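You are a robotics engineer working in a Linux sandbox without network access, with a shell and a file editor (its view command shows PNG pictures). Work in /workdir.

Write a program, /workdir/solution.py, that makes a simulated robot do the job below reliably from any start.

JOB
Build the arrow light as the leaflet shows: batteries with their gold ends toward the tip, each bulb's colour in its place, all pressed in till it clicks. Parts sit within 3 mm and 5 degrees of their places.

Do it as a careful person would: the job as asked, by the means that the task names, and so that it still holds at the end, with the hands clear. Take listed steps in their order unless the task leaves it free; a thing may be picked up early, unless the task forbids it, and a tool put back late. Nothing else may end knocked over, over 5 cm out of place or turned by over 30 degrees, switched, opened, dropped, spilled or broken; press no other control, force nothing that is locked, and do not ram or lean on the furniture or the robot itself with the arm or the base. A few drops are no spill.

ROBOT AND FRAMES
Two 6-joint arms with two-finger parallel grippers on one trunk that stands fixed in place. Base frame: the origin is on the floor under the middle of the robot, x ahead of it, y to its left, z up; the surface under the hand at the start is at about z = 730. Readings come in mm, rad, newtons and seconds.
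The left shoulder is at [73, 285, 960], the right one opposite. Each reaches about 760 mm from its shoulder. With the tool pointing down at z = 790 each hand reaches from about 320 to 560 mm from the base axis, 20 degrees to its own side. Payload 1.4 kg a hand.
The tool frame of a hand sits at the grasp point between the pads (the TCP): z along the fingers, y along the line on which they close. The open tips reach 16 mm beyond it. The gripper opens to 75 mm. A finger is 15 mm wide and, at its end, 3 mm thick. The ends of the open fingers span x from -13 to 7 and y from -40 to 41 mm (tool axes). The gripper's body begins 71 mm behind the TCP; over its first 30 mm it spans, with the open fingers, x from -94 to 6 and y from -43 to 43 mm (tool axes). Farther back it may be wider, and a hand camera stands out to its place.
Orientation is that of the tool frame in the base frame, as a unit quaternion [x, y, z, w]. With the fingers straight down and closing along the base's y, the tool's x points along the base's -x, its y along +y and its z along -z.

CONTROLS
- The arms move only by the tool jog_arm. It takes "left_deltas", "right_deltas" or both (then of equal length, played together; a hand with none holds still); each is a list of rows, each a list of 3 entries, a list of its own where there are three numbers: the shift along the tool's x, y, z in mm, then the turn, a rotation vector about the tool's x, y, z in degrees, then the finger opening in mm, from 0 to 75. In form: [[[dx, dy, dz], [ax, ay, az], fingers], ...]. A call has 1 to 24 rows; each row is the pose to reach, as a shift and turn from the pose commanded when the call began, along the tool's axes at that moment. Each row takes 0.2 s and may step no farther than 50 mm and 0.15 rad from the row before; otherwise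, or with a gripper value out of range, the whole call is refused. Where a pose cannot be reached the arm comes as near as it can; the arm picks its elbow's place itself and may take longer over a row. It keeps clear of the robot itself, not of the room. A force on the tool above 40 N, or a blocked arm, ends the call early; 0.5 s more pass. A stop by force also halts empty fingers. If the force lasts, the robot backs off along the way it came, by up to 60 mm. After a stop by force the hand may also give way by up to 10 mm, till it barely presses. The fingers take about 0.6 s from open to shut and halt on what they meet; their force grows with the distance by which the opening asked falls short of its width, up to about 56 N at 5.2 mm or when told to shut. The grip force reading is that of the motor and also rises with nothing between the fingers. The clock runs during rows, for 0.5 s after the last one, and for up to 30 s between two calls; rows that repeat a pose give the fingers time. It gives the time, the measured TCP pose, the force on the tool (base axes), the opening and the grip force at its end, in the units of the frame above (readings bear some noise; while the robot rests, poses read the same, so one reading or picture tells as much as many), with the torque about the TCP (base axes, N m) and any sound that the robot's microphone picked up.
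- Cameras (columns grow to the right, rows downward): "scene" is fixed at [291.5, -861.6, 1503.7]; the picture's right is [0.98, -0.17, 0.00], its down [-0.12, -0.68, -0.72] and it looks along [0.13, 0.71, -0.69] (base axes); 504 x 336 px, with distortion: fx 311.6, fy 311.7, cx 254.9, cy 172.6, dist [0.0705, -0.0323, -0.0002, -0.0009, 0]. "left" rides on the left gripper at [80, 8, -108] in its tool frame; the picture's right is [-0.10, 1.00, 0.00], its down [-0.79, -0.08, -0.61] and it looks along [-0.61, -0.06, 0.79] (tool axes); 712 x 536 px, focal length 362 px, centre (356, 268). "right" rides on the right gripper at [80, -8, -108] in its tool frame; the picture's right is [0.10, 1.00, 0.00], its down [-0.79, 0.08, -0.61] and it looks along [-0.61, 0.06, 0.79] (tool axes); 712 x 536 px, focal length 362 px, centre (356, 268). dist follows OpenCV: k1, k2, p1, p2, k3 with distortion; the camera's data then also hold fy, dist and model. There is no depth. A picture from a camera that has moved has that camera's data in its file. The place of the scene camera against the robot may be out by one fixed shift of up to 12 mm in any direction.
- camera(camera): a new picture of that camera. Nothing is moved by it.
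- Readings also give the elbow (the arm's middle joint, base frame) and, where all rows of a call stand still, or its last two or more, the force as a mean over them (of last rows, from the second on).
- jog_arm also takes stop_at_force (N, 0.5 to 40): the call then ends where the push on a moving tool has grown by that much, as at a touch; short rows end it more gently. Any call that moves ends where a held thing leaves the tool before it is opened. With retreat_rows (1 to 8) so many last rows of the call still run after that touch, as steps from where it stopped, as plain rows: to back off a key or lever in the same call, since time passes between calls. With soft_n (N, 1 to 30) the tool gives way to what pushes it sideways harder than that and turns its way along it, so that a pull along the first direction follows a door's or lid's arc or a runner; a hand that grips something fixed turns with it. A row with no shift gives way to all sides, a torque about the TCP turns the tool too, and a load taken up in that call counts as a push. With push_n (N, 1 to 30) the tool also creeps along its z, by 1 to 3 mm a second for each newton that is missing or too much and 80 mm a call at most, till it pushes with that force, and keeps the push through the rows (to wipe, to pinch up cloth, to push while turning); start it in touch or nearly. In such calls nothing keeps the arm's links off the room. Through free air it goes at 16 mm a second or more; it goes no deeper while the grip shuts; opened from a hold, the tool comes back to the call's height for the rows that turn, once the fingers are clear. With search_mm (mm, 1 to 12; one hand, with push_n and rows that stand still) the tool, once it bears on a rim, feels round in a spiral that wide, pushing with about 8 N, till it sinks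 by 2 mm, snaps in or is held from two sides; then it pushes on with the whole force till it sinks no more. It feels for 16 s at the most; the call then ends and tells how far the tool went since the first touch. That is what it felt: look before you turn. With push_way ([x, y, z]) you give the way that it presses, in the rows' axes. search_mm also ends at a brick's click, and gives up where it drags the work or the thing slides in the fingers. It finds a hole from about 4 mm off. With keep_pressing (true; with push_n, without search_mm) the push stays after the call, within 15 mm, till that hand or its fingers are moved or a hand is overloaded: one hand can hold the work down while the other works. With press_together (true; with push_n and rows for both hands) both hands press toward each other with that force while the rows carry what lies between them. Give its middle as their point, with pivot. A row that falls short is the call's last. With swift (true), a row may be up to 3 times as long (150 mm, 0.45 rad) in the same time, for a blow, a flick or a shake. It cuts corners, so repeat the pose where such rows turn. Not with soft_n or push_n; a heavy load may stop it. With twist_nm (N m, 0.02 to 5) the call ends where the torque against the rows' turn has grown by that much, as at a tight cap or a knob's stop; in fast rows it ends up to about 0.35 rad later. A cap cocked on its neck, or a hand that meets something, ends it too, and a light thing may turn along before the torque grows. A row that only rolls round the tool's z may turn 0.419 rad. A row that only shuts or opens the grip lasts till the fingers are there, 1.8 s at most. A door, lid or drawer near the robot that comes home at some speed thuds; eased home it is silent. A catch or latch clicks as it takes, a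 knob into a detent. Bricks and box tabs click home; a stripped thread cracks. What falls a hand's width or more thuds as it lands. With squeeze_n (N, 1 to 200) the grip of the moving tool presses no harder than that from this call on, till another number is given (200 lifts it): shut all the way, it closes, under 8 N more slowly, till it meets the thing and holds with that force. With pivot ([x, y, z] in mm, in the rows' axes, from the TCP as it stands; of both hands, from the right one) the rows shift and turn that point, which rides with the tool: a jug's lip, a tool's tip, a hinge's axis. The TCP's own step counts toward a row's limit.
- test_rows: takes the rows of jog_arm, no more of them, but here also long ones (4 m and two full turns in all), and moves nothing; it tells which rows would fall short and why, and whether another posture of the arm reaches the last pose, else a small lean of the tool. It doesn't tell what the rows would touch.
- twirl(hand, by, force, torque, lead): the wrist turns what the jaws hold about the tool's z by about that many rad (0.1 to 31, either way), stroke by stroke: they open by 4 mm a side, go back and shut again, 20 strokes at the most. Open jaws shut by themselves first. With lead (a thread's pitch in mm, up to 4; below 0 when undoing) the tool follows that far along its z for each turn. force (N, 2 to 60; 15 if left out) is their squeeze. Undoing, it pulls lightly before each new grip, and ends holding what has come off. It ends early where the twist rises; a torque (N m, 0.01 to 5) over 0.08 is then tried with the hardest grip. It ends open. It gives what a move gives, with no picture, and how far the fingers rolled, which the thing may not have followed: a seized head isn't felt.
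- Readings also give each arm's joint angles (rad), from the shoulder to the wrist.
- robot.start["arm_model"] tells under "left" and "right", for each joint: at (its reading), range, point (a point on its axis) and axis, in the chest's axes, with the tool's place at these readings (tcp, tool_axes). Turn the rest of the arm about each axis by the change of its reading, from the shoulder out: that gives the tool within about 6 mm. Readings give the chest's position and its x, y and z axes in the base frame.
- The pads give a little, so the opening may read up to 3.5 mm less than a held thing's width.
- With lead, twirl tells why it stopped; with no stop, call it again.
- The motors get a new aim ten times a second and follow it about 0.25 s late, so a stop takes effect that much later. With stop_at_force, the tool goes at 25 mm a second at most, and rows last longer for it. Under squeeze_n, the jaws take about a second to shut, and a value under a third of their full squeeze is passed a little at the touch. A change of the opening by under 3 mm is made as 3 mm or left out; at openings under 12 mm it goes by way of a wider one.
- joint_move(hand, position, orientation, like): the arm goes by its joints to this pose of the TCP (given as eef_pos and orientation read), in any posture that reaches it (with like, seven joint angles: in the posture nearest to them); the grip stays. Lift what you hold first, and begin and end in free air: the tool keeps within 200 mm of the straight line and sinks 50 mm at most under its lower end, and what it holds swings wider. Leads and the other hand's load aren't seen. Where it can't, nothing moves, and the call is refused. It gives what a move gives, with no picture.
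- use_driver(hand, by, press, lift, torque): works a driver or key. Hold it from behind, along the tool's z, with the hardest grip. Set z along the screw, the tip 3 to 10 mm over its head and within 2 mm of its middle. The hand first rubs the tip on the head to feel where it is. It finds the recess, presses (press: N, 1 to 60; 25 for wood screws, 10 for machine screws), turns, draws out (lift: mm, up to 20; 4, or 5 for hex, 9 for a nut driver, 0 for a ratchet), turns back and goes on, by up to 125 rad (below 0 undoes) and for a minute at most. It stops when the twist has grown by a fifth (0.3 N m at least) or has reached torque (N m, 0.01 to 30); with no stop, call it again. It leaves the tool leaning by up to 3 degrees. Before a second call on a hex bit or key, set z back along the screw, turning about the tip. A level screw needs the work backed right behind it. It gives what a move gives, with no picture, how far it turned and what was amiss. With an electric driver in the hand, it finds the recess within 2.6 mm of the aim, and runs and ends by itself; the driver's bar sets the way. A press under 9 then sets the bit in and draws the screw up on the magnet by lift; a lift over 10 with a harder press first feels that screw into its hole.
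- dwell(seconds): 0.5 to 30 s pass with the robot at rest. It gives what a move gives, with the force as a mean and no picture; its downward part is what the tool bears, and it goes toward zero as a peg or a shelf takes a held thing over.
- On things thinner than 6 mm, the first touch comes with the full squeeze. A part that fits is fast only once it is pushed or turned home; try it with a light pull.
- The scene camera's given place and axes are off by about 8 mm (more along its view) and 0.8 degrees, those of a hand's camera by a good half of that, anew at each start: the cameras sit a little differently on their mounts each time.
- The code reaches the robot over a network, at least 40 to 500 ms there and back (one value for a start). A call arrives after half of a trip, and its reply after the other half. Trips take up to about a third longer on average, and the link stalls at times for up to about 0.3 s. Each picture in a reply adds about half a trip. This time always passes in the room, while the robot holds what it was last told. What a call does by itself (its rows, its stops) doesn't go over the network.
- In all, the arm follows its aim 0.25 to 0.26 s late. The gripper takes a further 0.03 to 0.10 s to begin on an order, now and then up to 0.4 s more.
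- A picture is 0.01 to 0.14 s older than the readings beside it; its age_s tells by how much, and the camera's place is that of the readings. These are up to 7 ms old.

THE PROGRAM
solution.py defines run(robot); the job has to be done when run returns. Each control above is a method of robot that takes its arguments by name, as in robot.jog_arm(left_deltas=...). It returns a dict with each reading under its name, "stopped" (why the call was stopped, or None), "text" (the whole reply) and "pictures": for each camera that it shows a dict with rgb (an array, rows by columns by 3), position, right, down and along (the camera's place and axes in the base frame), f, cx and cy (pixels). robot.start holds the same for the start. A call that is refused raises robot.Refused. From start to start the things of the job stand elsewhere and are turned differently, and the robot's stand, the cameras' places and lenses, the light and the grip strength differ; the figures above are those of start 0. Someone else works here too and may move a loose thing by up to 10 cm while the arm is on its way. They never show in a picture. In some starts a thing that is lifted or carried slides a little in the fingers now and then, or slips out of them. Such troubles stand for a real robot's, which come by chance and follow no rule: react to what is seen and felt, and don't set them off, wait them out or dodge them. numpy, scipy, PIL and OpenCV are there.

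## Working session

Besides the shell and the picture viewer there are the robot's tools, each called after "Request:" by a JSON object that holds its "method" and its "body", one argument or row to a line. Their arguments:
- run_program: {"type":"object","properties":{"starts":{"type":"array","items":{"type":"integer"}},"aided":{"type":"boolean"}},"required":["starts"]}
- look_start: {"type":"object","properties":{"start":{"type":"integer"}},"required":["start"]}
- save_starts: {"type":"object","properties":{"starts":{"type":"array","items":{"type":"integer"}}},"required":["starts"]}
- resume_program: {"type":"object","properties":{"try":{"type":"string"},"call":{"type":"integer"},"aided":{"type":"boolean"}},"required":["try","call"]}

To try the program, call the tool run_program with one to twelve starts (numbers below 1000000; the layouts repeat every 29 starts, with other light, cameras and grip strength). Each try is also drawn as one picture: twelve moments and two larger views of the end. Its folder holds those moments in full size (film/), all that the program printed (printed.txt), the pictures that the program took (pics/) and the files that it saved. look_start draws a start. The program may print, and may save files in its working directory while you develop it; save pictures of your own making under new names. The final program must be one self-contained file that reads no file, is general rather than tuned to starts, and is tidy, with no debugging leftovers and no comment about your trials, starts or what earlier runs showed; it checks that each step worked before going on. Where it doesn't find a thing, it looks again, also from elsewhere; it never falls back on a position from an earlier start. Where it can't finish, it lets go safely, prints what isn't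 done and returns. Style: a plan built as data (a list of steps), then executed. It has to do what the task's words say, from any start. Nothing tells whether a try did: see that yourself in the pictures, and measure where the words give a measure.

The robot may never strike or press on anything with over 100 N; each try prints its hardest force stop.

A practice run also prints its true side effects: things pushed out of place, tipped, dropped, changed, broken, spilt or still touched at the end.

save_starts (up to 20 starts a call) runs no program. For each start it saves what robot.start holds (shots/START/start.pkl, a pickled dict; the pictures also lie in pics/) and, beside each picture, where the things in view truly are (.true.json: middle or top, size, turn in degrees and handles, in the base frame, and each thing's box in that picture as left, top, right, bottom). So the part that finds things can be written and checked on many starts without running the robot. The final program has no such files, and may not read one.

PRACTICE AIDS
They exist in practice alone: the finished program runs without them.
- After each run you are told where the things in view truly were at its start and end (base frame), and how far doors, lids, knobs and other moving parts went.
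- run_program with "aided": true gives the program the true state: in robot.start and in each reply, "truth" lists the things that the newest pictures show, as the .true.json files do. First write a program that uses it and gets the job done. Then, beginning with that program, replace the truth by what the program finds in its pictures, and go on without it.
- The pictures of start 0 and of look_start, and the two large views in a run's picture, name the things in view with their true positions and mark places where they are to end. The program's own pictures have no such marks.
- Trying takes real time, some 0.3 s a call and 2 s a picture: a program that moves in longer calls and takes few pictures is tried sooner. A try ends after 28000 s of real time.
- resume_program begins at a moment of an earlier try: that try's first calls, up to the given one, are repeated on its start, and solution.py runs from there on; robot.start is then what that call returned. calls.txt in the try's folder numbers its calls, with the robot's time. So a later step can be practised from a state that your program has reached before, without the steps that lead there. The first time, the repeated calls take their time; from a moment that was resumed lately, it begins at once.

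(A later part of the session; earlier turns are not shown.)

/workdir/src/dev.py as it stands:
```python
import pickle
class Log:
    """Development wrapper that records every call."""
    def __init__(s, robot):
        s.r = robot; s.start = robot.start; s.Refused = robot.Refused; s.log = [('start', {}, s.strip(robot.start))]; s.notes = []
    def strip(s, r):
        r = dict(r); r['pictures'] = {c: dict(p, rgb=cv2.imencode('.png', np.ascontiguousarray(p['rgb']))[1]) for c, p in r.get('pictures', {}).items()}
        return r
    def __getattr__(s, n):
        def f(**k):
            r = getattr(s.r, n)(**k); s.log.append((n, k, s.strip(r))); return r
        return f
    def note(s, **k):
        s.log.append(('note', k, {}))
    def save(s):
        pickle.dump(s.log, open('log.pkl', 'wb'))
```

```bash
cd /workdir && ls -la . src runs && cat b.sh && wc -l src/*.py && cat src/kin.py
```

```text
.:
total 372
drwxr-xr-x  9 agent agent   4096 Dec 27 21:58 .
drwxr-xr-x 22 root  root    4096 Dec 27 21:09 ..
drwxr-xr-x  2 agent agent   4096 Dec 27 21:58 __pycache__
-rw-r--r--  1 agent agent    559 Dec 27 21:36 an1.py
-rw-r--r--  1 agent agent    678 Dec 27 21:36 an2.py
-rwxr-xr-x  1 agent agent    179 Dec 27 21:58 b.sh
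-rw-r--r--  1 agent agent   1944 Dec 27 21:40 ba0.py
-rw-r--r--  1 agent agent   1895 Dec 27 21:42 ba1.py
-rw-r--r--  1 agent agent   2078 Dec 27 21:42 ba2.py
-rw-r--r--  1 agent agent 232597 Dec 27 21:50 cal0.pkl
-rw-r--r--  1 agent agent   1663 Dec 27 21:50 cal0.py
-rw-r--r--  1 agent agent   2300 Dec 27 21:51 cal1.py
-rw-r--r--  1 agent agent   1702 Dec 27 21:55 cal2.py
-rw-r--r--  1 agent agent   1036 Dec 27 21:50 dv.py
-rw-r--r--  1 agent agent   1222 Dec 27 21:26 exp1.py
-rw-r--r--  1 agent agent   1614 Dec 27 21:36 exp2.py
-rw-r--r--  1 agent agent   1581 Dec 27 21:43 exp3.py
-rw-r--r--  1 agent agent   1486 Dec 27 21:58 exp4.py
-rw-r--r--  1 agent agent   2594 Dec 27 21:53 fing0.py
-rw-r--r--  1 agent agent   2935 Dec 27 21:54 fing1.py
-rw-r--r--  1 agent agent   2679 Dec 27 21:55 fing2.py
-rw-r--r--  1 agent agent   1872 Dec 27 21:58 mk.py
drwxr-xr-x  2 agent agent   4096 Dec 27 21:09 pics
drwxr-xr-x 10 agent agent   4096 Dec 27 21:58 runs
drwxr-xr-x 31 agent agent   4096 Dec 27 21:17 shots
-rw-r--r--  1 agent agent  26133 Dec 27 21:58 solution.py
drwxr-xr-x  2 agent agent   4096 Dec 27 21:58 src
drwxr-xr-x  3 agent agent   4096 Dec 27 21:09 start0
-rw-r--r--  1 agent agent    289 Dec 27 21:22 truth.py
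-rw-r--r--  1 agent agent    263 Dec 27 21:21 up.py
drwxr-xr-x  2 agent agent   4096 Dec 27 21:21 v

runs:
total 40
drwxr-xr-x 10 agent agent 4096 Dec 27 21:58 .
drwxr-xr-x  9 agent agent 4096 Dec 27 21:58 ..
drwxr-xr-x  3 agent agent 4096 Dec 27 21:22 003_start13
drwxr-xr-x  4 agent agent 4096 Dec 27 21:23 004_start28
drwxr-xr-x  4 agent agent 4096 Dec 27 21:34 005_start28
drwxr-xr-x  4 agent agent 4096 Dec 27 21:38 006_start16
drwxr-xr-x  4 agent agent 4096 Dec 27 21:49 007_start1
drwxr-xr-x  4 agent agent 4096 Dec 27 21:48 007_start15
drwxr-xr-x  4 agent agent 4096 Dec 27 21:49 007_start5
drwxr-xr-x  4 agent agent 4096 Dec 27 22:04 008_start1

src:
total 44
drwxr-xr-x 2 agent agent  4096 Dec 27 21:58 .
drwxr-xr-x 9 agent agent  4096 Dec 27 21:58 ..
-rw-r--r-- 1 agent agent  9174 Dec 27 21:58 arm.py
-rw-r--r-- 1 agent agent   702 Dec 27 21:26 dev.py
-rw-r--r-- 1 agent agent  2297 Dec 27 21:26 kin.py
-rw-r--r-- 1 agent agent  2240 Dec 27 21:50 shapes.py
-rw-r--r-- 1 agent agent 10234 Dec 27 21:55 vis.py
#!/bin/bash
cd /workdir; cat src/kin.py src/vis.py src/shapes.py src/arm.py $(ls src/see.py src/job.py 2>/dev/null) src/dev.py $1 > solution.py; python3 -m py_compile solution.py
  201 src/arm.py
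   16 src/dev.py
   52 src/kin.py
   69 src/shapes.py
  227 src/vis.py
  565 total
import numpy as np, cv2
from scipy.spatial.transform import Rotation as Rot

def rotm(v):
    return cv2.Rodrigues(np.asarray(v, float).reshape(3, 1))[0]
def rotv(R):
    return Rot.from_matrix(R).as_rotvec()
def pose(R=np.eye(3), p=(0, 0, 0)):
    T = np.eye(4); T[:3, :3] = R; T[:3, 3] = p
    return T
def inv(T):
    return pose(T[:3, :3].T, -T[:3, :3].T @ T[:3, 3])
def rx(d): return rotm([np.radians(d), 0, 0])
def ry(d): return rotm([0, np.radians(d), 0])
def rz(d): return rotm([0, 0, np.radians(d)])
def down(yaw=0, lean=0, roll=0):
    return rz(yaw) @ ry(180 - lean) @ rx(roll)
SIDE = {'left': 1, 'right': -1}
LIM = np.array([[-2.583, 3.019], [-1.536, 2.059], [0.035, 3.054], [-1.536, 1.536], [0.035, 3.107], [-2.059, 2.059]])
def chain(hand):
    s = SIDE[hand]
    P = np.array([[60, 300 * s, 919], [80, 300 * s, 960], [80, 300 * s, 1224], [20, 300 * s, 1469], [20, 300 * s, 1543], [20, 300 * s, 1543.]])
    A = np.array([[0, 0, -s], [0, 1, 0], [0, 1, 0], [0, 1, 0], [-s, 0, 0], [0, 1, 0.]])
    T = pose(np.array([[1, 0, 0], [0, 0, -s], [0, s, 0.]]), [64, 300 * s - 166.3 * s, 1543])
    return P, A, T
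def fk(hand, q, jac=False):
    P, A, T0 = chain(hand)
    T = np.eye(4); ps = []; axs = []
    for p, a, v in zip(P, A, q):
        ps.append(T[:3, :3] @ p + T[:3, 3]); axs.append(T[:3, :3] @ a)
        R = rotm(a * v); T = T @ pose(R, p - R @ p)
    T = T @ T0
    if jac:
        axs = np.array(axs)
        return T, np.vstack([np.cross(axs, T[:3, 3] - np.array(ps)).T, axs.T])
    return T
def ik(hand, T):
    s = SIDE[hand]; R = T[:3, :3]
    w = T[:3, 3] - R @ [44, 0, 166.3] - [60, 300 * s, 960]
    az = np.arctan2(w[1], w[0]); Rl = rotm([0, 0, -az]) @ R
    z = Rl[:, 2]
    q5 = np.arccos(np.clip(-s * z[1], -1, 1)); pitch = np.arctan2(z[0], z[2]) % (2 * np.pi)
    r = np.hypot(w[0], w[1]) - 20 - 74 * np.sin(pitch); h = w[2] - 74 * np.cos(pitch)
    l1, l2 = 264., np.hypot(60, 245); d = np.hypot(r, h)
    c = (d * d - l1 * l1 - l2 * l2) / (2 * l1 * l2)
    if abs(c) > 1: return None
    e = np.arccos(c)
    q2 = np.arctan2(r, h) - np.arctan2(l2 * np.sin(e), l1 + l2 * np.cos(e)); q3 = e + np.arctan2(60, 245)
    q = np.array([-s * az, q2, q3, pitch - q2 - q3, q5, 0])
    M = fk(hand, q)[:3, :3].T @ R
    q[5] = -s * np.arctan2(M[1, 0], M[0, 0])
    return q
```

```bash
cd /workdir && cat src/vis.py
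```

```text
# ---------------------------------------------------------------- pictures and outline fitting

def apply(T, X):
    return np.asarray(X, float) @ T[:3, :3].T + T[:3, 3]


def unit(v):
    v = np.asarray(v, float)
    return v / np.maximum(np.linalg.norm(v, axis=-1, keepdims=True), 1e-9)


def ring(r, z, n=32, at=(0, 0)):
    a = (np.arange(n) + .5) * 2 * np.pi / n
    return np.c_[at[0] + r * np.cos(a), at[1] + r * np.sin(a), np.full(n, float(z))]


def inset(poly, d):
    """The counter-clockwise polygon with every side moved inward by d."""
    t = unit(np.roll(poly, -1, 0) - poly)
    n = np.c_[-t[:, 1], t[:, 0]]
    m = np.roll(n, 1, 0)
    return poly + d * (n + m) / (1 + (n * m).sum(1, keepdims=True))


def at_height(poly, z):
    return np.c_[poly, np.full(len(poly), float(z))]


class Shape:
    """Edge samples of a rigid thing, with the convex solids that may hide them.

    Each sample has a point, a tangent, a direction toward the side on which its colour channel is
    the higher one (zero where that depends on the light) and the channel's number."""

    def __init__(self):
        self.rows = np.zeros((0, 10))
        self.planes = np.zeros((0, 14, 4))

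    def line(self, a, b, side, channel, step=5.):
        a, b = np.array(a, float), np.array(b, float)
        n = max(1, int(round(np.linalg.norm(b - a) / step)))
        P = a + (b - a) * ((np.arange(n) + .5) / n)[:, None]
        self.rows = np.vstack([self.rows, np.c_[P, np.tile(np.r_[unit(b - a), side, channel], (n, 1))]])

    def outline(self, poly, z, inward, channel, step=5.):
        P = at_height(poly, z)
        for a, b in zip(P, np.roll(P, -1, 0)):
            self.line(a, b, inward * np.cross([0, 0, 1], unit(b - a)), channel, step)

    def circle(self, at, r, z, inward, channel, n=16):
        out = ring(1, 0, n)
        self.rows = np.vstack([self.rows, np.c_[ring(r, z, n, at), np.cross([0, 0, 1], out), -inward * out, np.full(n, channel)]])

    def prism(self, poly, z0, z1):
        t = unit(np.roll(poly, -1, 0) - poly)
        n = np.c_[t[:, 1], -t[:, 0], np.zeros(len(t))]
        planes = np.vstack([np.c_[n, (n[:, :2] * poly).sum(1)], [0, 0, -1, -z0]] + [[0, 0, 1, z1]] * (13 - len(t)))
        self.planes = np.concatenate([self.planes, planes[None]])

    def post(self, at, r, z0, z1):
        self.prism(ring(r, 0, 12, at)[:, :2], z0, z1)

    def wall(self, poly, thick, z0, z1):
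        inner = inset(poly, thick)
        for i in range(len(poly)):
            self.prism(np.array([poly[i - 1], poly[i], inner[i], inner[i - 1]]), z0, z1)

    def hidden(self, P, eye):
        """Which of the points are behind a solid, seen from eye (all in the thing's frame)."""
        if not len(self.planes) or not len(P):
            return np.zeros(len(P), bool)
        n, d = self.planes[..., :3], self.planes[..., 3] - .25
        rate = np.einsum('mkj,nj->nmk', n, P - eye)
        t = (d - n @ eye) / np.where(np.abs(rate) < 1e-9, 1e-9, rate)
        enter = np.where(rate <= -1e-9, t, -np.inf).max(2)
        leave = np.where(rate > -1e-9, t, np.inf).min(2)
        return ((enter < leave) & (enter < 1) & (leave > 0)).any(1)

    def samples(self, view, T):
        """Visible samples as (points, normals in the picture, signed flags, channels); T: thing to camera."""
        P, t, side, channel = self.rows[:, :3], self.rows[:, 3:6], self.rows[:, 6:9], self.rows[:, 9].astype(int)
        px = view.pixels(apply(T, P))
        along = view.pixels(apply(T, P + .5 * t)) - px
        normal = unit(np.c_[-along[:, 1], along[:, 0]])
        sign = ((view.pixels(apply(T, P + .5 * side)) - px) * normal).sum(1)
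        normal[sign < 0] *= -1
        ok = view.free(px) & (apply(T, P)[:, 2] > 40) & (np.linalg.norm(along, axis=1) > .1)
        ok[ok] = ~self.hidden(P[ok], inv(T)[:3, 3])
        return P[ok], normal[ok], np.abs(sign[ok]) > 1e-6, channel[ok]


GREY, TEAL, RED, YELLOW, BLUE, ANY = range(6)


class View:
    """One picture with its colour channels."""

    def __init__(self, picture):
        self.rgb = np.ascontiguousarray(picture['rgb'])
        self.f, self.centre = picture['f'], np.array([picture['cx'], picture['cy']]) - .5
        axes = np.array([picture['right'], picture['down'], picture['along']]).T
        self.read = pose(Rot.from_matrix(axes).as_matrix(), picture['position'])
        self.mask = np.ones(self.rgb.shape[:2], bool)
        im = cv2.GaussianBlur(self.rgb.astype(np.float32), (0, 0), .7)
        self.im = im * (170 / max(30., np.percentile(im[:300].mean(2), 70)))

    def pixels(self, X):
        return X[..., :2] / np.maximum(X[..., 2:], 1.) * self.f + self.centre

    def rays(self, px):
        px = np.asarray(px, float)
        return np.concatenate([(px - self.centre) / self.f, np.ones(px.shape[:-1] + (1,))], -1)

    def free(self, px):
        h, w = self.mask.shape
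        i = np.round(np.clip(px, -1, 9999)).astype(int)
        ok = (i[:, 0] > 3) & (i[:, 1] > 3) & (i[:, 0] < w - 4) & (i[:, 1] < h - 4)
        ok[ok] = self.mask[i[ok, 1], i[ok, 0]]
        return ok

    def edges(self, px, normal, signed, channel, reach):
        """Offsets (pixels along the normals) and strengths of the best edges near px."""
        s = np.arange(-reach - 1, reach + 1.01, .5)
        tangent = np.c_[-normal[:, 1], normal[:, 0]]
        strip = 0
        for k in (-1., 0., 1.):
            at = ((px + k * tangent)[:, None] + s[None, :, None] * normal[:, None]).astype(np.float32)
            strip = strip + cv2.remap(self.im, at[..., 0], at[..., 1], cv2.INTER_LINEAR, borderMode=cv2.BORDER_REPLICATE) / 3
        slope = strip[:, 2:] - strip[:, :-2]
        mix = np.array([[.33, .34, .33], [-1, .7, .3], [1, -.6, -.4], [.4, .6, -1], [-.8, -.2, 1], [0, 0, 0]])
        g = np.einsum('nsc,nc->ns', slope, mix[channel])
        g = np.where(signed[:, None], g, np.abs(g))
        g = np.where((channel == ANY)[:, None], np.linalg.norm(slope, axis=2) / 1.5, g)
        mid, s = g[:, 1:-1], s[2:-2]
        peak = (mid >= g[:, :-2]) & (mid > g[:, 2:]) & (mid > 2.5)
        score = np.where(peak, np.minimum(np.abs(mid), 40) ** .5 * np.exp(-.5 * (s / (.8 * reach)) ** 2), 0)
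        k, i = score.argmax(1), np.arange(len(px))
        a, b, c = g[i, k], g[i, k + 1], g[i, k + 2]
        return s[k] + .25 * (a - c) / np.minimum(a - 2 * b + c, -1e-6), np.where(score[i, k] > 0, b, 0)


def nudge(T, x):
    """T after a small turn x[:3] and shift x[3:] in its own frame."""
    return T @ pose(rotm(x[:3]), x[3:])


def gap(T, U):
    """The small turn and shift in T's frame that lead from T to U."""
    D = inv(T) @ U
    return np.r_[rotv(D[:3, :3]), D[:3, 3]]


def edge_equations(view, shape, T, reach):
    """Normal equations for nudging T (thing to camera) onto the picture's edges, and each sample's hit."""
    P, normal, signed, channel = shape.samples(view, T)
    if len(P) < 4:
        return np.zeros((6, 6)), np.zeros(6), np.zeros(0, bool)
    X = apply(T, P)
    off, strength = view.edges(view.pixels(X), normal, signed, channel, reach)
    grad = np.c_[normal, -(normal * X[:, :2]).sum(1) / X[:, 2]] * (view.f / X[:, 2:]) @ T[:3, :3]
    J = np.c_[np.cross(P, grad), grad]
    w = np.minimum(strength / 12, 1) / (1 + (off / (.3 * reach)) ** 2) ** 2
    return (J.T * w) @ J, (J.T * w) @ off, (strength > 0) & (np.abs(off) < 1.2)


def fit(sights, shape, T, doubt, reaches=(8, 8, 5, 5, 3, 3, 2, 2)):
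    """Fits a thing's pose to the edges in sights, a list of (view, pose of its camera).

    doubt is the inverse covariance of the first guess T. Gives the pose, the share and the number of
    samples that lie on edges, and what the pictures alone say as an inverse covariance."""
    first = T
    for reach in reaches:
        parts = [edge_equations(view, shape, inv(C) @ T, reach) for view, C in sights]
        H, g = sum(p[0] for p in parts), sum(p[1] for p in parts)
        T = nudge(T, np.linalg.solve(H + doubt, 1.3 * g + doubt @ gap(T, first)))
    hits = np.concatenate([p[2] for p in parts])
    return T, hits.mean() if len(hits) else 0., int(hits.sum()), H


def spread(turn, shift):
    """Inverse covariance from the spreads of the turn (degrees) and of the shift (mm)."""
    return np.diag(np.r_[np.radians(turn) * np.ones(3), shift * np.ones(3)] ** -2.)


def lathe(profile, n=40):
    return np.vstack([ring(r, z, n) for r, z in profile])


class Body:
    """A thing that is seen by its silhouette: convex parts as (points, channel, signed), plus edges."""

    def __init__(self, parts, edges=None):
        self.parts, self.edges = parts, edges

    def hulls(self, view, T):
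        out = []
        for P, _, _ in self.parts:
            px = view.pixels(apply(T, P))
            order = cv2.convexHull(px.astype(np.float32), returnPoints=False)[:, 0]
            out.append((P[order], px[order]))
        return out

    def samples(self, view, T):
        hulls, out = self.hulls(view, T), []
        for k, ((P, px), (_, channel, signed)) in enumerate(zip(hulls, self.parts)):
            step = np.roll(px, -1, 0) - px
            ends = np.cumsum(np.linalg.norm(step, axis=1))
            s = np.linspace(0, ends[-1], int(np.clip(ends[-1] / 3, 12, 120)), endpoint=False) + 1e-3
            i = np.minimum(np.searchsorted(ends, s), len(P) - 1)
            share = 1 - (ends[i] - s) / np.maximum(np.linalg.norm(step[i], axis=1), 1e-9)
            Q = P[i] + share[:, None] * (np.roll(P, -1, 0)[i] - P[i])
            at, inward = view.pixels(apply(T, Q)), unit(np.c_[-step[i, 1], step[i, 0]])
            ok = view.free(at)
            for j, (_, other) in enumerate(hulls):
                if j != k:
                    ok &= depth_inside(other, at) < -1.5
            out.append((Q[ok], inward[ok] * (-1 if signed < 0 else 1), np.full(ok.sum(), bool(signed)), np.full(ok.sum(), channel)))
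        if self.edges is not None:
            out.append(self.edges.samples(view, T))
        return tuple(np.concatenate(column) for column in zip(*out))


def depth_inside(hull, px):
    """How far the pixels are inside a convex polygon (below zero outside)."""
    step = unit(np.roll(hull, -1, 0) - hull)
    inward = np.c_[-step[:, 1], step[:, 0]]
    return (px @ inward.T - (hull * inward).sum(1)).min(1)
```

```bash
cd /workdir && cat src/shapes.py src/arm.py src/dev.py dv.py mk.py truth.py
```

```text
# ---------------------------------------------------------------- the kit (mm; x toward the arrow's tip)

ARROW = np.array([[-142.5, -55], [27.5, -55], [27.5, -100], [142.5, 0], [27.5, 100], [27.5, 55], [-142.5, 55]])
SOCKETS = [(u, v) for u in (-114.5, -64.5, -14.5) for v in (33, -33)] + [(49.5, 52), (49.5, -52), (105.5, 0)]
CRADLES = [(-93.5, 0), (-35.5, 0)]
SHAFT = (52.5, 0)
PEGS = [(-99.5, 0), (-29.5, 0)]
HOLDERS = [(-110 + 55 * i, -80) for i in range(5)] + [(-82.5 + 55 * i, -28) for i in range(4)]
CASE_RIM, SOCKET_TOP, FACE_PLATE, FACE_RIM, BOARD_TOP = 33., 41., 4., 18., 9.


def oblong(at, half_x, half_y):
    return np.array(at) + np.array([[-1, -1], [1, -1], [1, 1], [-1, 1]]) * [half_x, half_y]


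def add_sockets(shape):
    for at in SOCKETS:
        shape.circle(at, 6., SOCKET_TOP - .55, -1, GREY)
        shape.circle(at, 9.55, SOCKET_TOP, 1, GREY)
        shape.post(at, 9.5, 0, SOCKET_TOP - .6)


def add_face(shape, z):
    shape.wall(ARROW, 3, z, z + FACE_RIM)
    shape.prism(ARROW[[0, 1, 5, 6]], z, z + FACE_PLATE)
    shape.prism(ARROW[2:5], z, z + FACE_PLATE)
    shape.outline(ARROW, z + FACE_RIM, 1, TEAL)
    shape.outline(inset(ARROW, 3), z + FACE_RIM, -1, GREY)
    shape.outline(ARROW, z, 1, TEAL)


def case_shape():
    shape = Shape()
    shape.wall(ARROW, 3, 0, CASE_RIM)
    shape.outline(ARROW, CASE_RIM, 0, GREY)
    shape.outline(inset(ARROW, 3), CASE_RIM, -1, GREY)
    shape.outline(ARROW, 0, -1, GREY)
    add_sockets(shape)
    shape.circle(SHAFT, 8, 37.3, 1, GREY)
    shape.post(SHAFT, 8, 0, 37)
    return shape


def face_shape():
    shape = Shape()
    add_face(shape, 0)
    for at in SOCKETS:
        shape.circle(at, 10.1, FACE_PLATE, -1, TEAL)
    shape.circle(SHAFT, 8.55, FACE_PLATE, -1, TEAL)
    return shape


def closed_shape():
    shape = Shape()
    add_face(shape, CASE_RIM)
    shape.wall(ARROW, 3, 0, CASE_RIM)
    shape.outline(ARROW, 0, -1, GREY)
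    add_sockets(shape)
    return shape


def board_shape():
    shape = Shape()
    shape.outline(oblong((0, 0), 145, 110), BOARD_TOP, 1, YELLOW, 7.)
    for at in HOLDERS:
        shape.circle(at, 6.3, 23.6, -1, GREY)
        shape.circle(at, 10.9, 23.6, 0, GREY)
        shape.post(at, 10.9, 0, 23.4)
    return shape
# ---------------------------------------------------------------- self-calibration

TABLE = 730.
MOUNT = {'left': pose(rotm(np.radians([-28.45, -31.35, 91.75])), [79.4, 7.9, -108.2]),
         'right': pose(rotm(np.radians([-30.56, -27.71, 81.07])), [79.7, -7.9, -106.8])}
FINGER_BACK = [(6.3, 15.5), (-4.5, 15.5), (-9.9, 10), (-14.3, 5), (-18.3, 0), (-23.5, -8), (-28.5, -18), (-31.8, -28), (-36, -40)]
FINGER_THICK = [(2.85, 14), (4.4, 5), (6.1, -5), (7.5, -12), (10.6, -20), (13.9, -28), (17.5, -36)]


def finger_shape(opening):
    shape = Shape()
    for s in (-1, 1):
        y = s * opening / 2
        for a, b in zip(FINGER_BACK[:6], FINGER_BACK[1:]):
            shape.line((a[0], y, a[1]), (b[0], y, b[1]), (0, -s, 0), GREY, 1.5)
        for a, b in zip(FINGER_THICK[:5], FINGER_THICK[1:]):
            shape.line((6.3, y + s * a[0], a[1]), (6.3, y + s * b[0], b[1]), (0, s, 0), GREY, 1.5)
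        shape.line((6.3, y + s * .6, 15.1), (6.3, y + s * 2.2, 15.1), (0, 0, 1), GREY, .4)
    return shape


def finger_mask(view, mount, opening, margin):
    """True where the picture is free of the gripper."""
    mask = np.ones(view.mask.shape, np.uint8)
    polygons = [[(8, y, -60) for y in (-75, 75)] + [(8, y, -104) for y in (75, -75)]]
    for s in (-1, 1):
        y = s * opening / 2
        outer = [(6.3, y + s * t, z) for t, z in [(2.5, 15.5)] + FINGER_THICK + [(26, -50), (30, -62)]]
        polygons.append(outer + [(-45, y, -62)] + [(x, y, z) for x, z in FINGER_BACK[::-1]])
        polygons.append(outer + [(6.3, y, -62), (6.3, y, 15.5)])
    for polygon in polygons:
        cv2.fillPoly(mask, [np.round(view.pixels(apply(inv(mount), polygon))).astype(np.int32)], 0)
    mask[470:] = 0
    return cv2.erode(mask, cv2.getStructuringElement(cv2.MORPH_ELLIPSE, (2 * margin + 1,) * 2)) > 0


class Calibration:
    """A Kalman filter over each arm's errors and the places of the large flat things.

    An arm has fixed joint offsets, a slack that renews itself as the arm travels, and an error of
    its camera's mount. A thing has a turn about the vertical and a place on the table."""

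    SLACK = np.radians([.2, .15, .2, .3, .25, .25])

    def __init__(self):
        self.at = {'left': 0, 'right': 18, 'case': 36, 'face': 39, 'board': 42}
        arm = np.r_[np.radians([.7, .7, .7, 2.5, 1.5, 2.]), self.SLACK, np.radians([.35] * 3), [4.] * 3]
        self.x, self.P = np.zeros(45), np.diag(np.r_[arm, arm, np.ones(9)] ** 2)
        self.height, self.last = {}, {}

    def offset(self, hand, x=None):
        x, i = self.x if x is None else x, self.at[hand]
        return x[i:i + 6] + x[i + 6:i + 12]

    def mount(self, hand, x=None):
        x, i = self.x if x is None else x, self.at[hand]
        return nudge(MOUNT[hand], x[i + 12:i + 18])

    def camera(self, hand, q, x=None):
        return fk(hand, q + self.offset(hand, x)) @ self.mount(hand, x)

    def thing(self, name, x=None):
        x, i = self.x if x is None else x, self.at[name]
        return pose(rotm([0, 0, x[i]]), [x[i + 1], x[i + 2], self.height[name]])

    def place(self, name, T, turn=10., shift=30.):
        """Starts a thing's estimate anew."""
        s = slice(self.at[name], self.at[name] + 3)
        self.height[name] = T[2, 3]
        self.x[s] = np.arctan2(T[1, 0], T[0, 0]), T[0, 3], T[1, 3]
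        self.P[s], self.P[:, s] = 0, 0
        self.P[s, s] = np.diag([np.radians(turn), shift, shift]) ** 2

    def travel(self, hand, q):
        s = slice(self.at[hand] + 6, self.at[hand] + 12)
        keep = .95 * np.exp(-np.linalg.norm(q - self.last.get(hand, q)) / .7)
        self.last[hand] = q
        self.x[s] *= keep
        self.P[s] *= keep
        self.P[:, s] *= keep
        self.P[s, s] += np.diag(self.SLACK ** 2) * (1 - keep ** 2)

    def linear(self, model, hand, name, x):
        T, J = model(x), np.zeros((6, 45))
        used = list(range(self.at[hand], self.at[hand] + 18)) + (list(range(self.at[name], self.at[name] + 3)) if name else [])
        for i in used:
            J[:, i] = gap(T, model(x + 1e-5 * np.eye(45)[i])) / 1e-5
        return T, J

    def learn(self, model, hand, name, seen, told, gate=np.inf):
        """Takes in that model(x) was seen as seen, with the inverse covariance told."""
        noise = np.linalg.inv(told + spread(30, 200)) * 4 + np.linalg.inv(spread(.03, .1))
        x = self.x
        for _ in range(3):
            T, J = self.linear(model, hand, name, x)
            miss = gap(T, seen) + J @ (x - self.x)
            S = J @ self.P @ J.T + noise
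            gain = np.linalg.solve(S, J @ self.P).T
            x = self.x + gain @ miss
        surprise = miss @ np.linalg.solve(S, miss)
        if surprise > gate:
            return False
        self.x, self.P = x, self.P - gain @ S @ gain.T
        self.P = (self.P + self.P.T) / 2
        return True

    def sighting(self, hand, q, name):
        return lambda x: inv(self.camera(hand, q, x)) @ self.thing(name, x)


# ---------------------------------------------------------------- moving an arm

STIFFNESS = np.array([80., 80, 80, 10, 10, 10])


class Arm:
    """Drives one soft arm by joint angles, leading each joint by the lag that friction causes."""

    def __init__(self, robot, hand, calibration):
        self.robot, self.hand, self.cal = robot, hand, calibration
        self.lag = np.array([[8., 20, 15, 22, 17, 14]] * 2) / 1000
        self.opening, self.aim, self.heard = 75., None, []
        self.take(robot.start)

    def take(self, reply):
        self.reply = reply
        read = pose(Rot.from_quat(reply[self.hand + '_orientation']).as_matrix(), reply[self.hand + '_eef_pos'])
        q = ik(self.hand, read)
        self.q = np.delete(reply[self.hand + '_joint angles'], 2) if q is None else q
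        self.width, self.force = reply[self.hand + '_gripper_width'], np.array(reply[self.hand + '_ft_force'])

    @property
    def pose(self):
        return fk(self.hand, self.q + self.cal.offset(self.hand))

    def joints(self, T, margin=.09):
        """The joint readings that put the tool at T, or None out of reach."""
        q = ik(self.hand, T)
        if q is None:
            return None
        q = q - self.cal.offset(self.hand)
        return q if (q > LIM[:, 0] + margin).all() and (q < LIM[:, 1] - margin).all() and q[2] > .5 else None

    def sync(self, q=None):
        """Tells the arm an absolute aim, from which later rows count."""
        q = self.q if q is None else q
        T = fk(self.hand, q)
        self.take(self.robot.joint_move(hand=self.hand, position=T[:3, 3].tolist(), like=np.insert(q, 2, 0).tolist(),
                                        orientation=Rot.from_matrix(T[:3, :3]).as_quat().tolist()))
        self.aim = q

    def play(self, aims, **options):
        """Sends the joint aims as rows; gives why the arm was stopped, or None."""
        path, last = [], self.aim
        for q in aims:
            q = np.clip(q, LIM[:, 0] + .03, LIM[:, 1] - .03)
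            step = gap(fk(self.hand, last), fk(self.hand, q))
            n = int(max(np.linalg.norm(step[:3]) / .135, np.linalg.norm(step[3:]) / 44)) + 1
            path += [last + (q - last) * (i + 1) / n for i in range(n)]
            last = q
        while path:
            part, path = path[:20], path[20:]
            origin = fk(self.hand, self.aim)
            steps = [gap(origin, fk(self.hand, q)) for q in part]
            rows = [[s[3:].tolist(), np.degrees(s[:3]).tolist(), float(self.opening)] for s in steps]
            self.take(self.robot.jog_arm(**{self.hand + '_deltas': rows}, **options))
            self.aim = part[-1]
            if self.reply['stopped']:
                self.aim = self.q
                return self.reply['stopped']
        return None

    def lead(self, way):
        return np.where(way > 0, self.lag[0], self.lag[1]) * way

    def follow(self, path, hold=2, **options):
        """Follows joint angles, each joint led in the way that it moves."""
        aims, last, way = [], self.q, np.zeros(6)
        for q in path:
            way = np.where(np.abs(q - last) > 4e-4, np.sign(q - last), way)
            aims.append(q + self.lead(way))
            last = q
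        stopped = self.play(aims + aims[-1:] * hold, **options)
        return stopped, way

    def line(self, T, step=25., start=None):
        """Joint angles along the straight way to T, or None out of reach."""
        start = self.pose if start is None else start
        d = gap(start, T)
        n = int(max(np.linalg.norm(d[3:]), np.linalg.norm(d[:3]) * 220) / step) + 1
        path = [self.joints(nudge(start, d * (i + 1) / n), .04) for i in range(n)]
        return None if any(q is None for q in path) else path

    def grip(self, opening, squeeze=None, rows=4):
        self.opening = opening
        self.play([self.aim] * rows, **({'squeeze_n': squeeze} if squeeze else {}))

    def load(self, force, point=(0, 0, 0)):
        """The lead of the joints that pushes with force (base axes) at a point of the tool."""
        T, J = fk(self.hand, self.q + self.cal.offset(self.hand), True)
        return J.T @ np.r_[force, np.cross(T[:3, :3] @ point, force)] / 1000 / STIFFNESS
import pickle
class Log:
    """Development wrapper that records every call."""
    def __init__(s, robot):
        s.r = robot; s.start = robot.start; s.Refused = robot.Refused; s.log = [('start', {}, s.strip(robot.start))]; s.notes = []
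    def strip(s, r):
        r = dict(r); r['pictures'] = {c: dict(p, rgb=cv2.imencode('.png', np.ascontiguousarray(p['rgb']))[1]) for c, p in r.get('pictures', {}).items()}
        return r
    def __getattr__(s, n):
        def f(**k):
            r = getattr(s.r, n)(**k); s.log.append((n, k, s.strip(r))); return r
        return f
    def note(s, **k):
        s.log.append(('note', k, {}))
    def save(s):
        pickle.dump(s.log, open('log.pkl', 'wb'))
import sys; sys.path.insert(0,'/workdir/src')
import pickle,cv2,numpy as np,glob
np.set_printoptions(precision=2,suppress=True,linewidth=180)
def load(run,st='*'):
    return pickle.load(open(glob.glob(f'/workdir/runs/{run:03d}_start{st}/log.pkl')[0],'rb'))
def pic(L,i,cam=None):
    P=L[i][2]['pictures']; cam=cam or list(P)[0]; p=dict(P[cam]); p['rgb']=cv2.imdecode(p['rgb'],1); p['cam']=cam; return p
def pics(L): return [i for i,l in enumerate(L) if l[0]=='camera']
def grid(ims,n,name='a',s=1,lab=None):
    ims=[cv2.resize(np.ascontiguousarray(i[...,::-1]),None,fx=s,fy=s,interpolation=cv2.INTER_CUBIC if s>=1 else cv2.INTER_AREA) for i in ims]
    H=max(i.shape[0] for i in ims);W=max(i.shape[1] for i in ims)
    ims=[np.pad(i,((0,H-i.shape[0]),(0,W-i.shape[1]),(0,0))) for i in ims]
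    if lab:
        for i,l in zip(ims,lab): cv2.putText(i,str(l),(4,16),0,.55,(255,0,255),2)
    while len(ims)%n: ims.append(ims[0]*0)
    cv2.imwrite(f'/workdir/v/{name}.png',np.vstack([np.hstack(ims[i:i+n]) for i in range(0,len(ims),n)]))
import sys
exec(''.join(open(f'/workdir/src/{n}.py').read()+'\n' for n in ('kin','vis','shapes','arm')))
from dv import *
def draw(v,shape,T,im=None,s=2,col=(255,0,0)):
    if im is None: im=cv2.resize(v.rgb,None,fx=s,fy=s,interpolation=cv2.INTER_CUBIC)
    P=shape.samples(v,T)[0]
    for p in v.pixels(apply(T,P)): cv2.circle(im,tuple(np.round((p+.5)*s-.5).astype(int).tolist()),1,col,-1)
    return im
def rough_mask(v):
    m=np.ones(v.mask.shape,np.uint8)
    cv2.fillPoly(m,[np.array([[250,215],[275,240],[280,400],[445,400],[430,200],[470,200],[680,400],[712,536],[0,536],[60,400]])],0); v.mask=m>0
def shapefit(make,g,views,Ts,rounds=(5,4,3,2,2,2),fix=()):
    # joint fit of shape parameters and poses; make(g) must keep the number of rows
    names=[k for k in g if k not in fix]
    for reach in rounds:
        S=make(g); D=[]
        for k in names:
            h=dict(g);h[k]+=.01;D.append((make(h).rows[:,:3]-S.rows[:,:3])/.01)
        D=np.array(D);n=len(names);N=n+6*len(views);H=np.eye(N)*1e-2;b=np.zeros(N);rs=[]
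        for i,(v,T) in enumerate(zip(views,Ts)):
            P,normal,signed,ch=S.samples(v,T);idx=[np.argmin(np.abs(S.rows[:,:3]-p).sum(1)) for p in P]
            X=apply(T,P);off,st=v.edges(v.pixels(X),normal,signed,ch,reach)
            grad=np.c_[normal,-(normal*X[:,:2]).sum(1)/X[:,2]]*(v.f/X[:,2:])@T[:3,:3]
            J=np.zeros((len(P),N));J[:,:n]=np.einsum('knj,nj->nk',D[:,idx],grad);J[:,n+6*i:n+6*i+6]=np.c_[np.cross(P,grad),grad]
            w=np.minimum(st/12,1)/(1+(off/(.3*reach))**2)**2
            H+=(J.T*w)@J;b+=(J.T*w)@off;rs.append(off[st>0])
        x=np.linalg.solve(H,b)*1.2
        for k,d in zip(names,x): g[k]+=d
        Ts=[nudge(T,x[n+6*i:n+6*i+6]) for i,T in enumerate(Ts)]
    print('mad',[round(float(np.median(np.abs(r))),2) for r in rs]);print({k:round(float(x),2) for k,x in g.items()})
    return g,Ts
import json,glob
def things(s):
    out=[]
    for c in ('scene','left','right'):
        for t in json.load(open(f'/workdir/shots/{s}/pics/000_{c}.true.json'))['things']:
            if not any(t['name']==o['name'] and t['centre']==o['centre'] for o in out): out.append(t)
    return out
```

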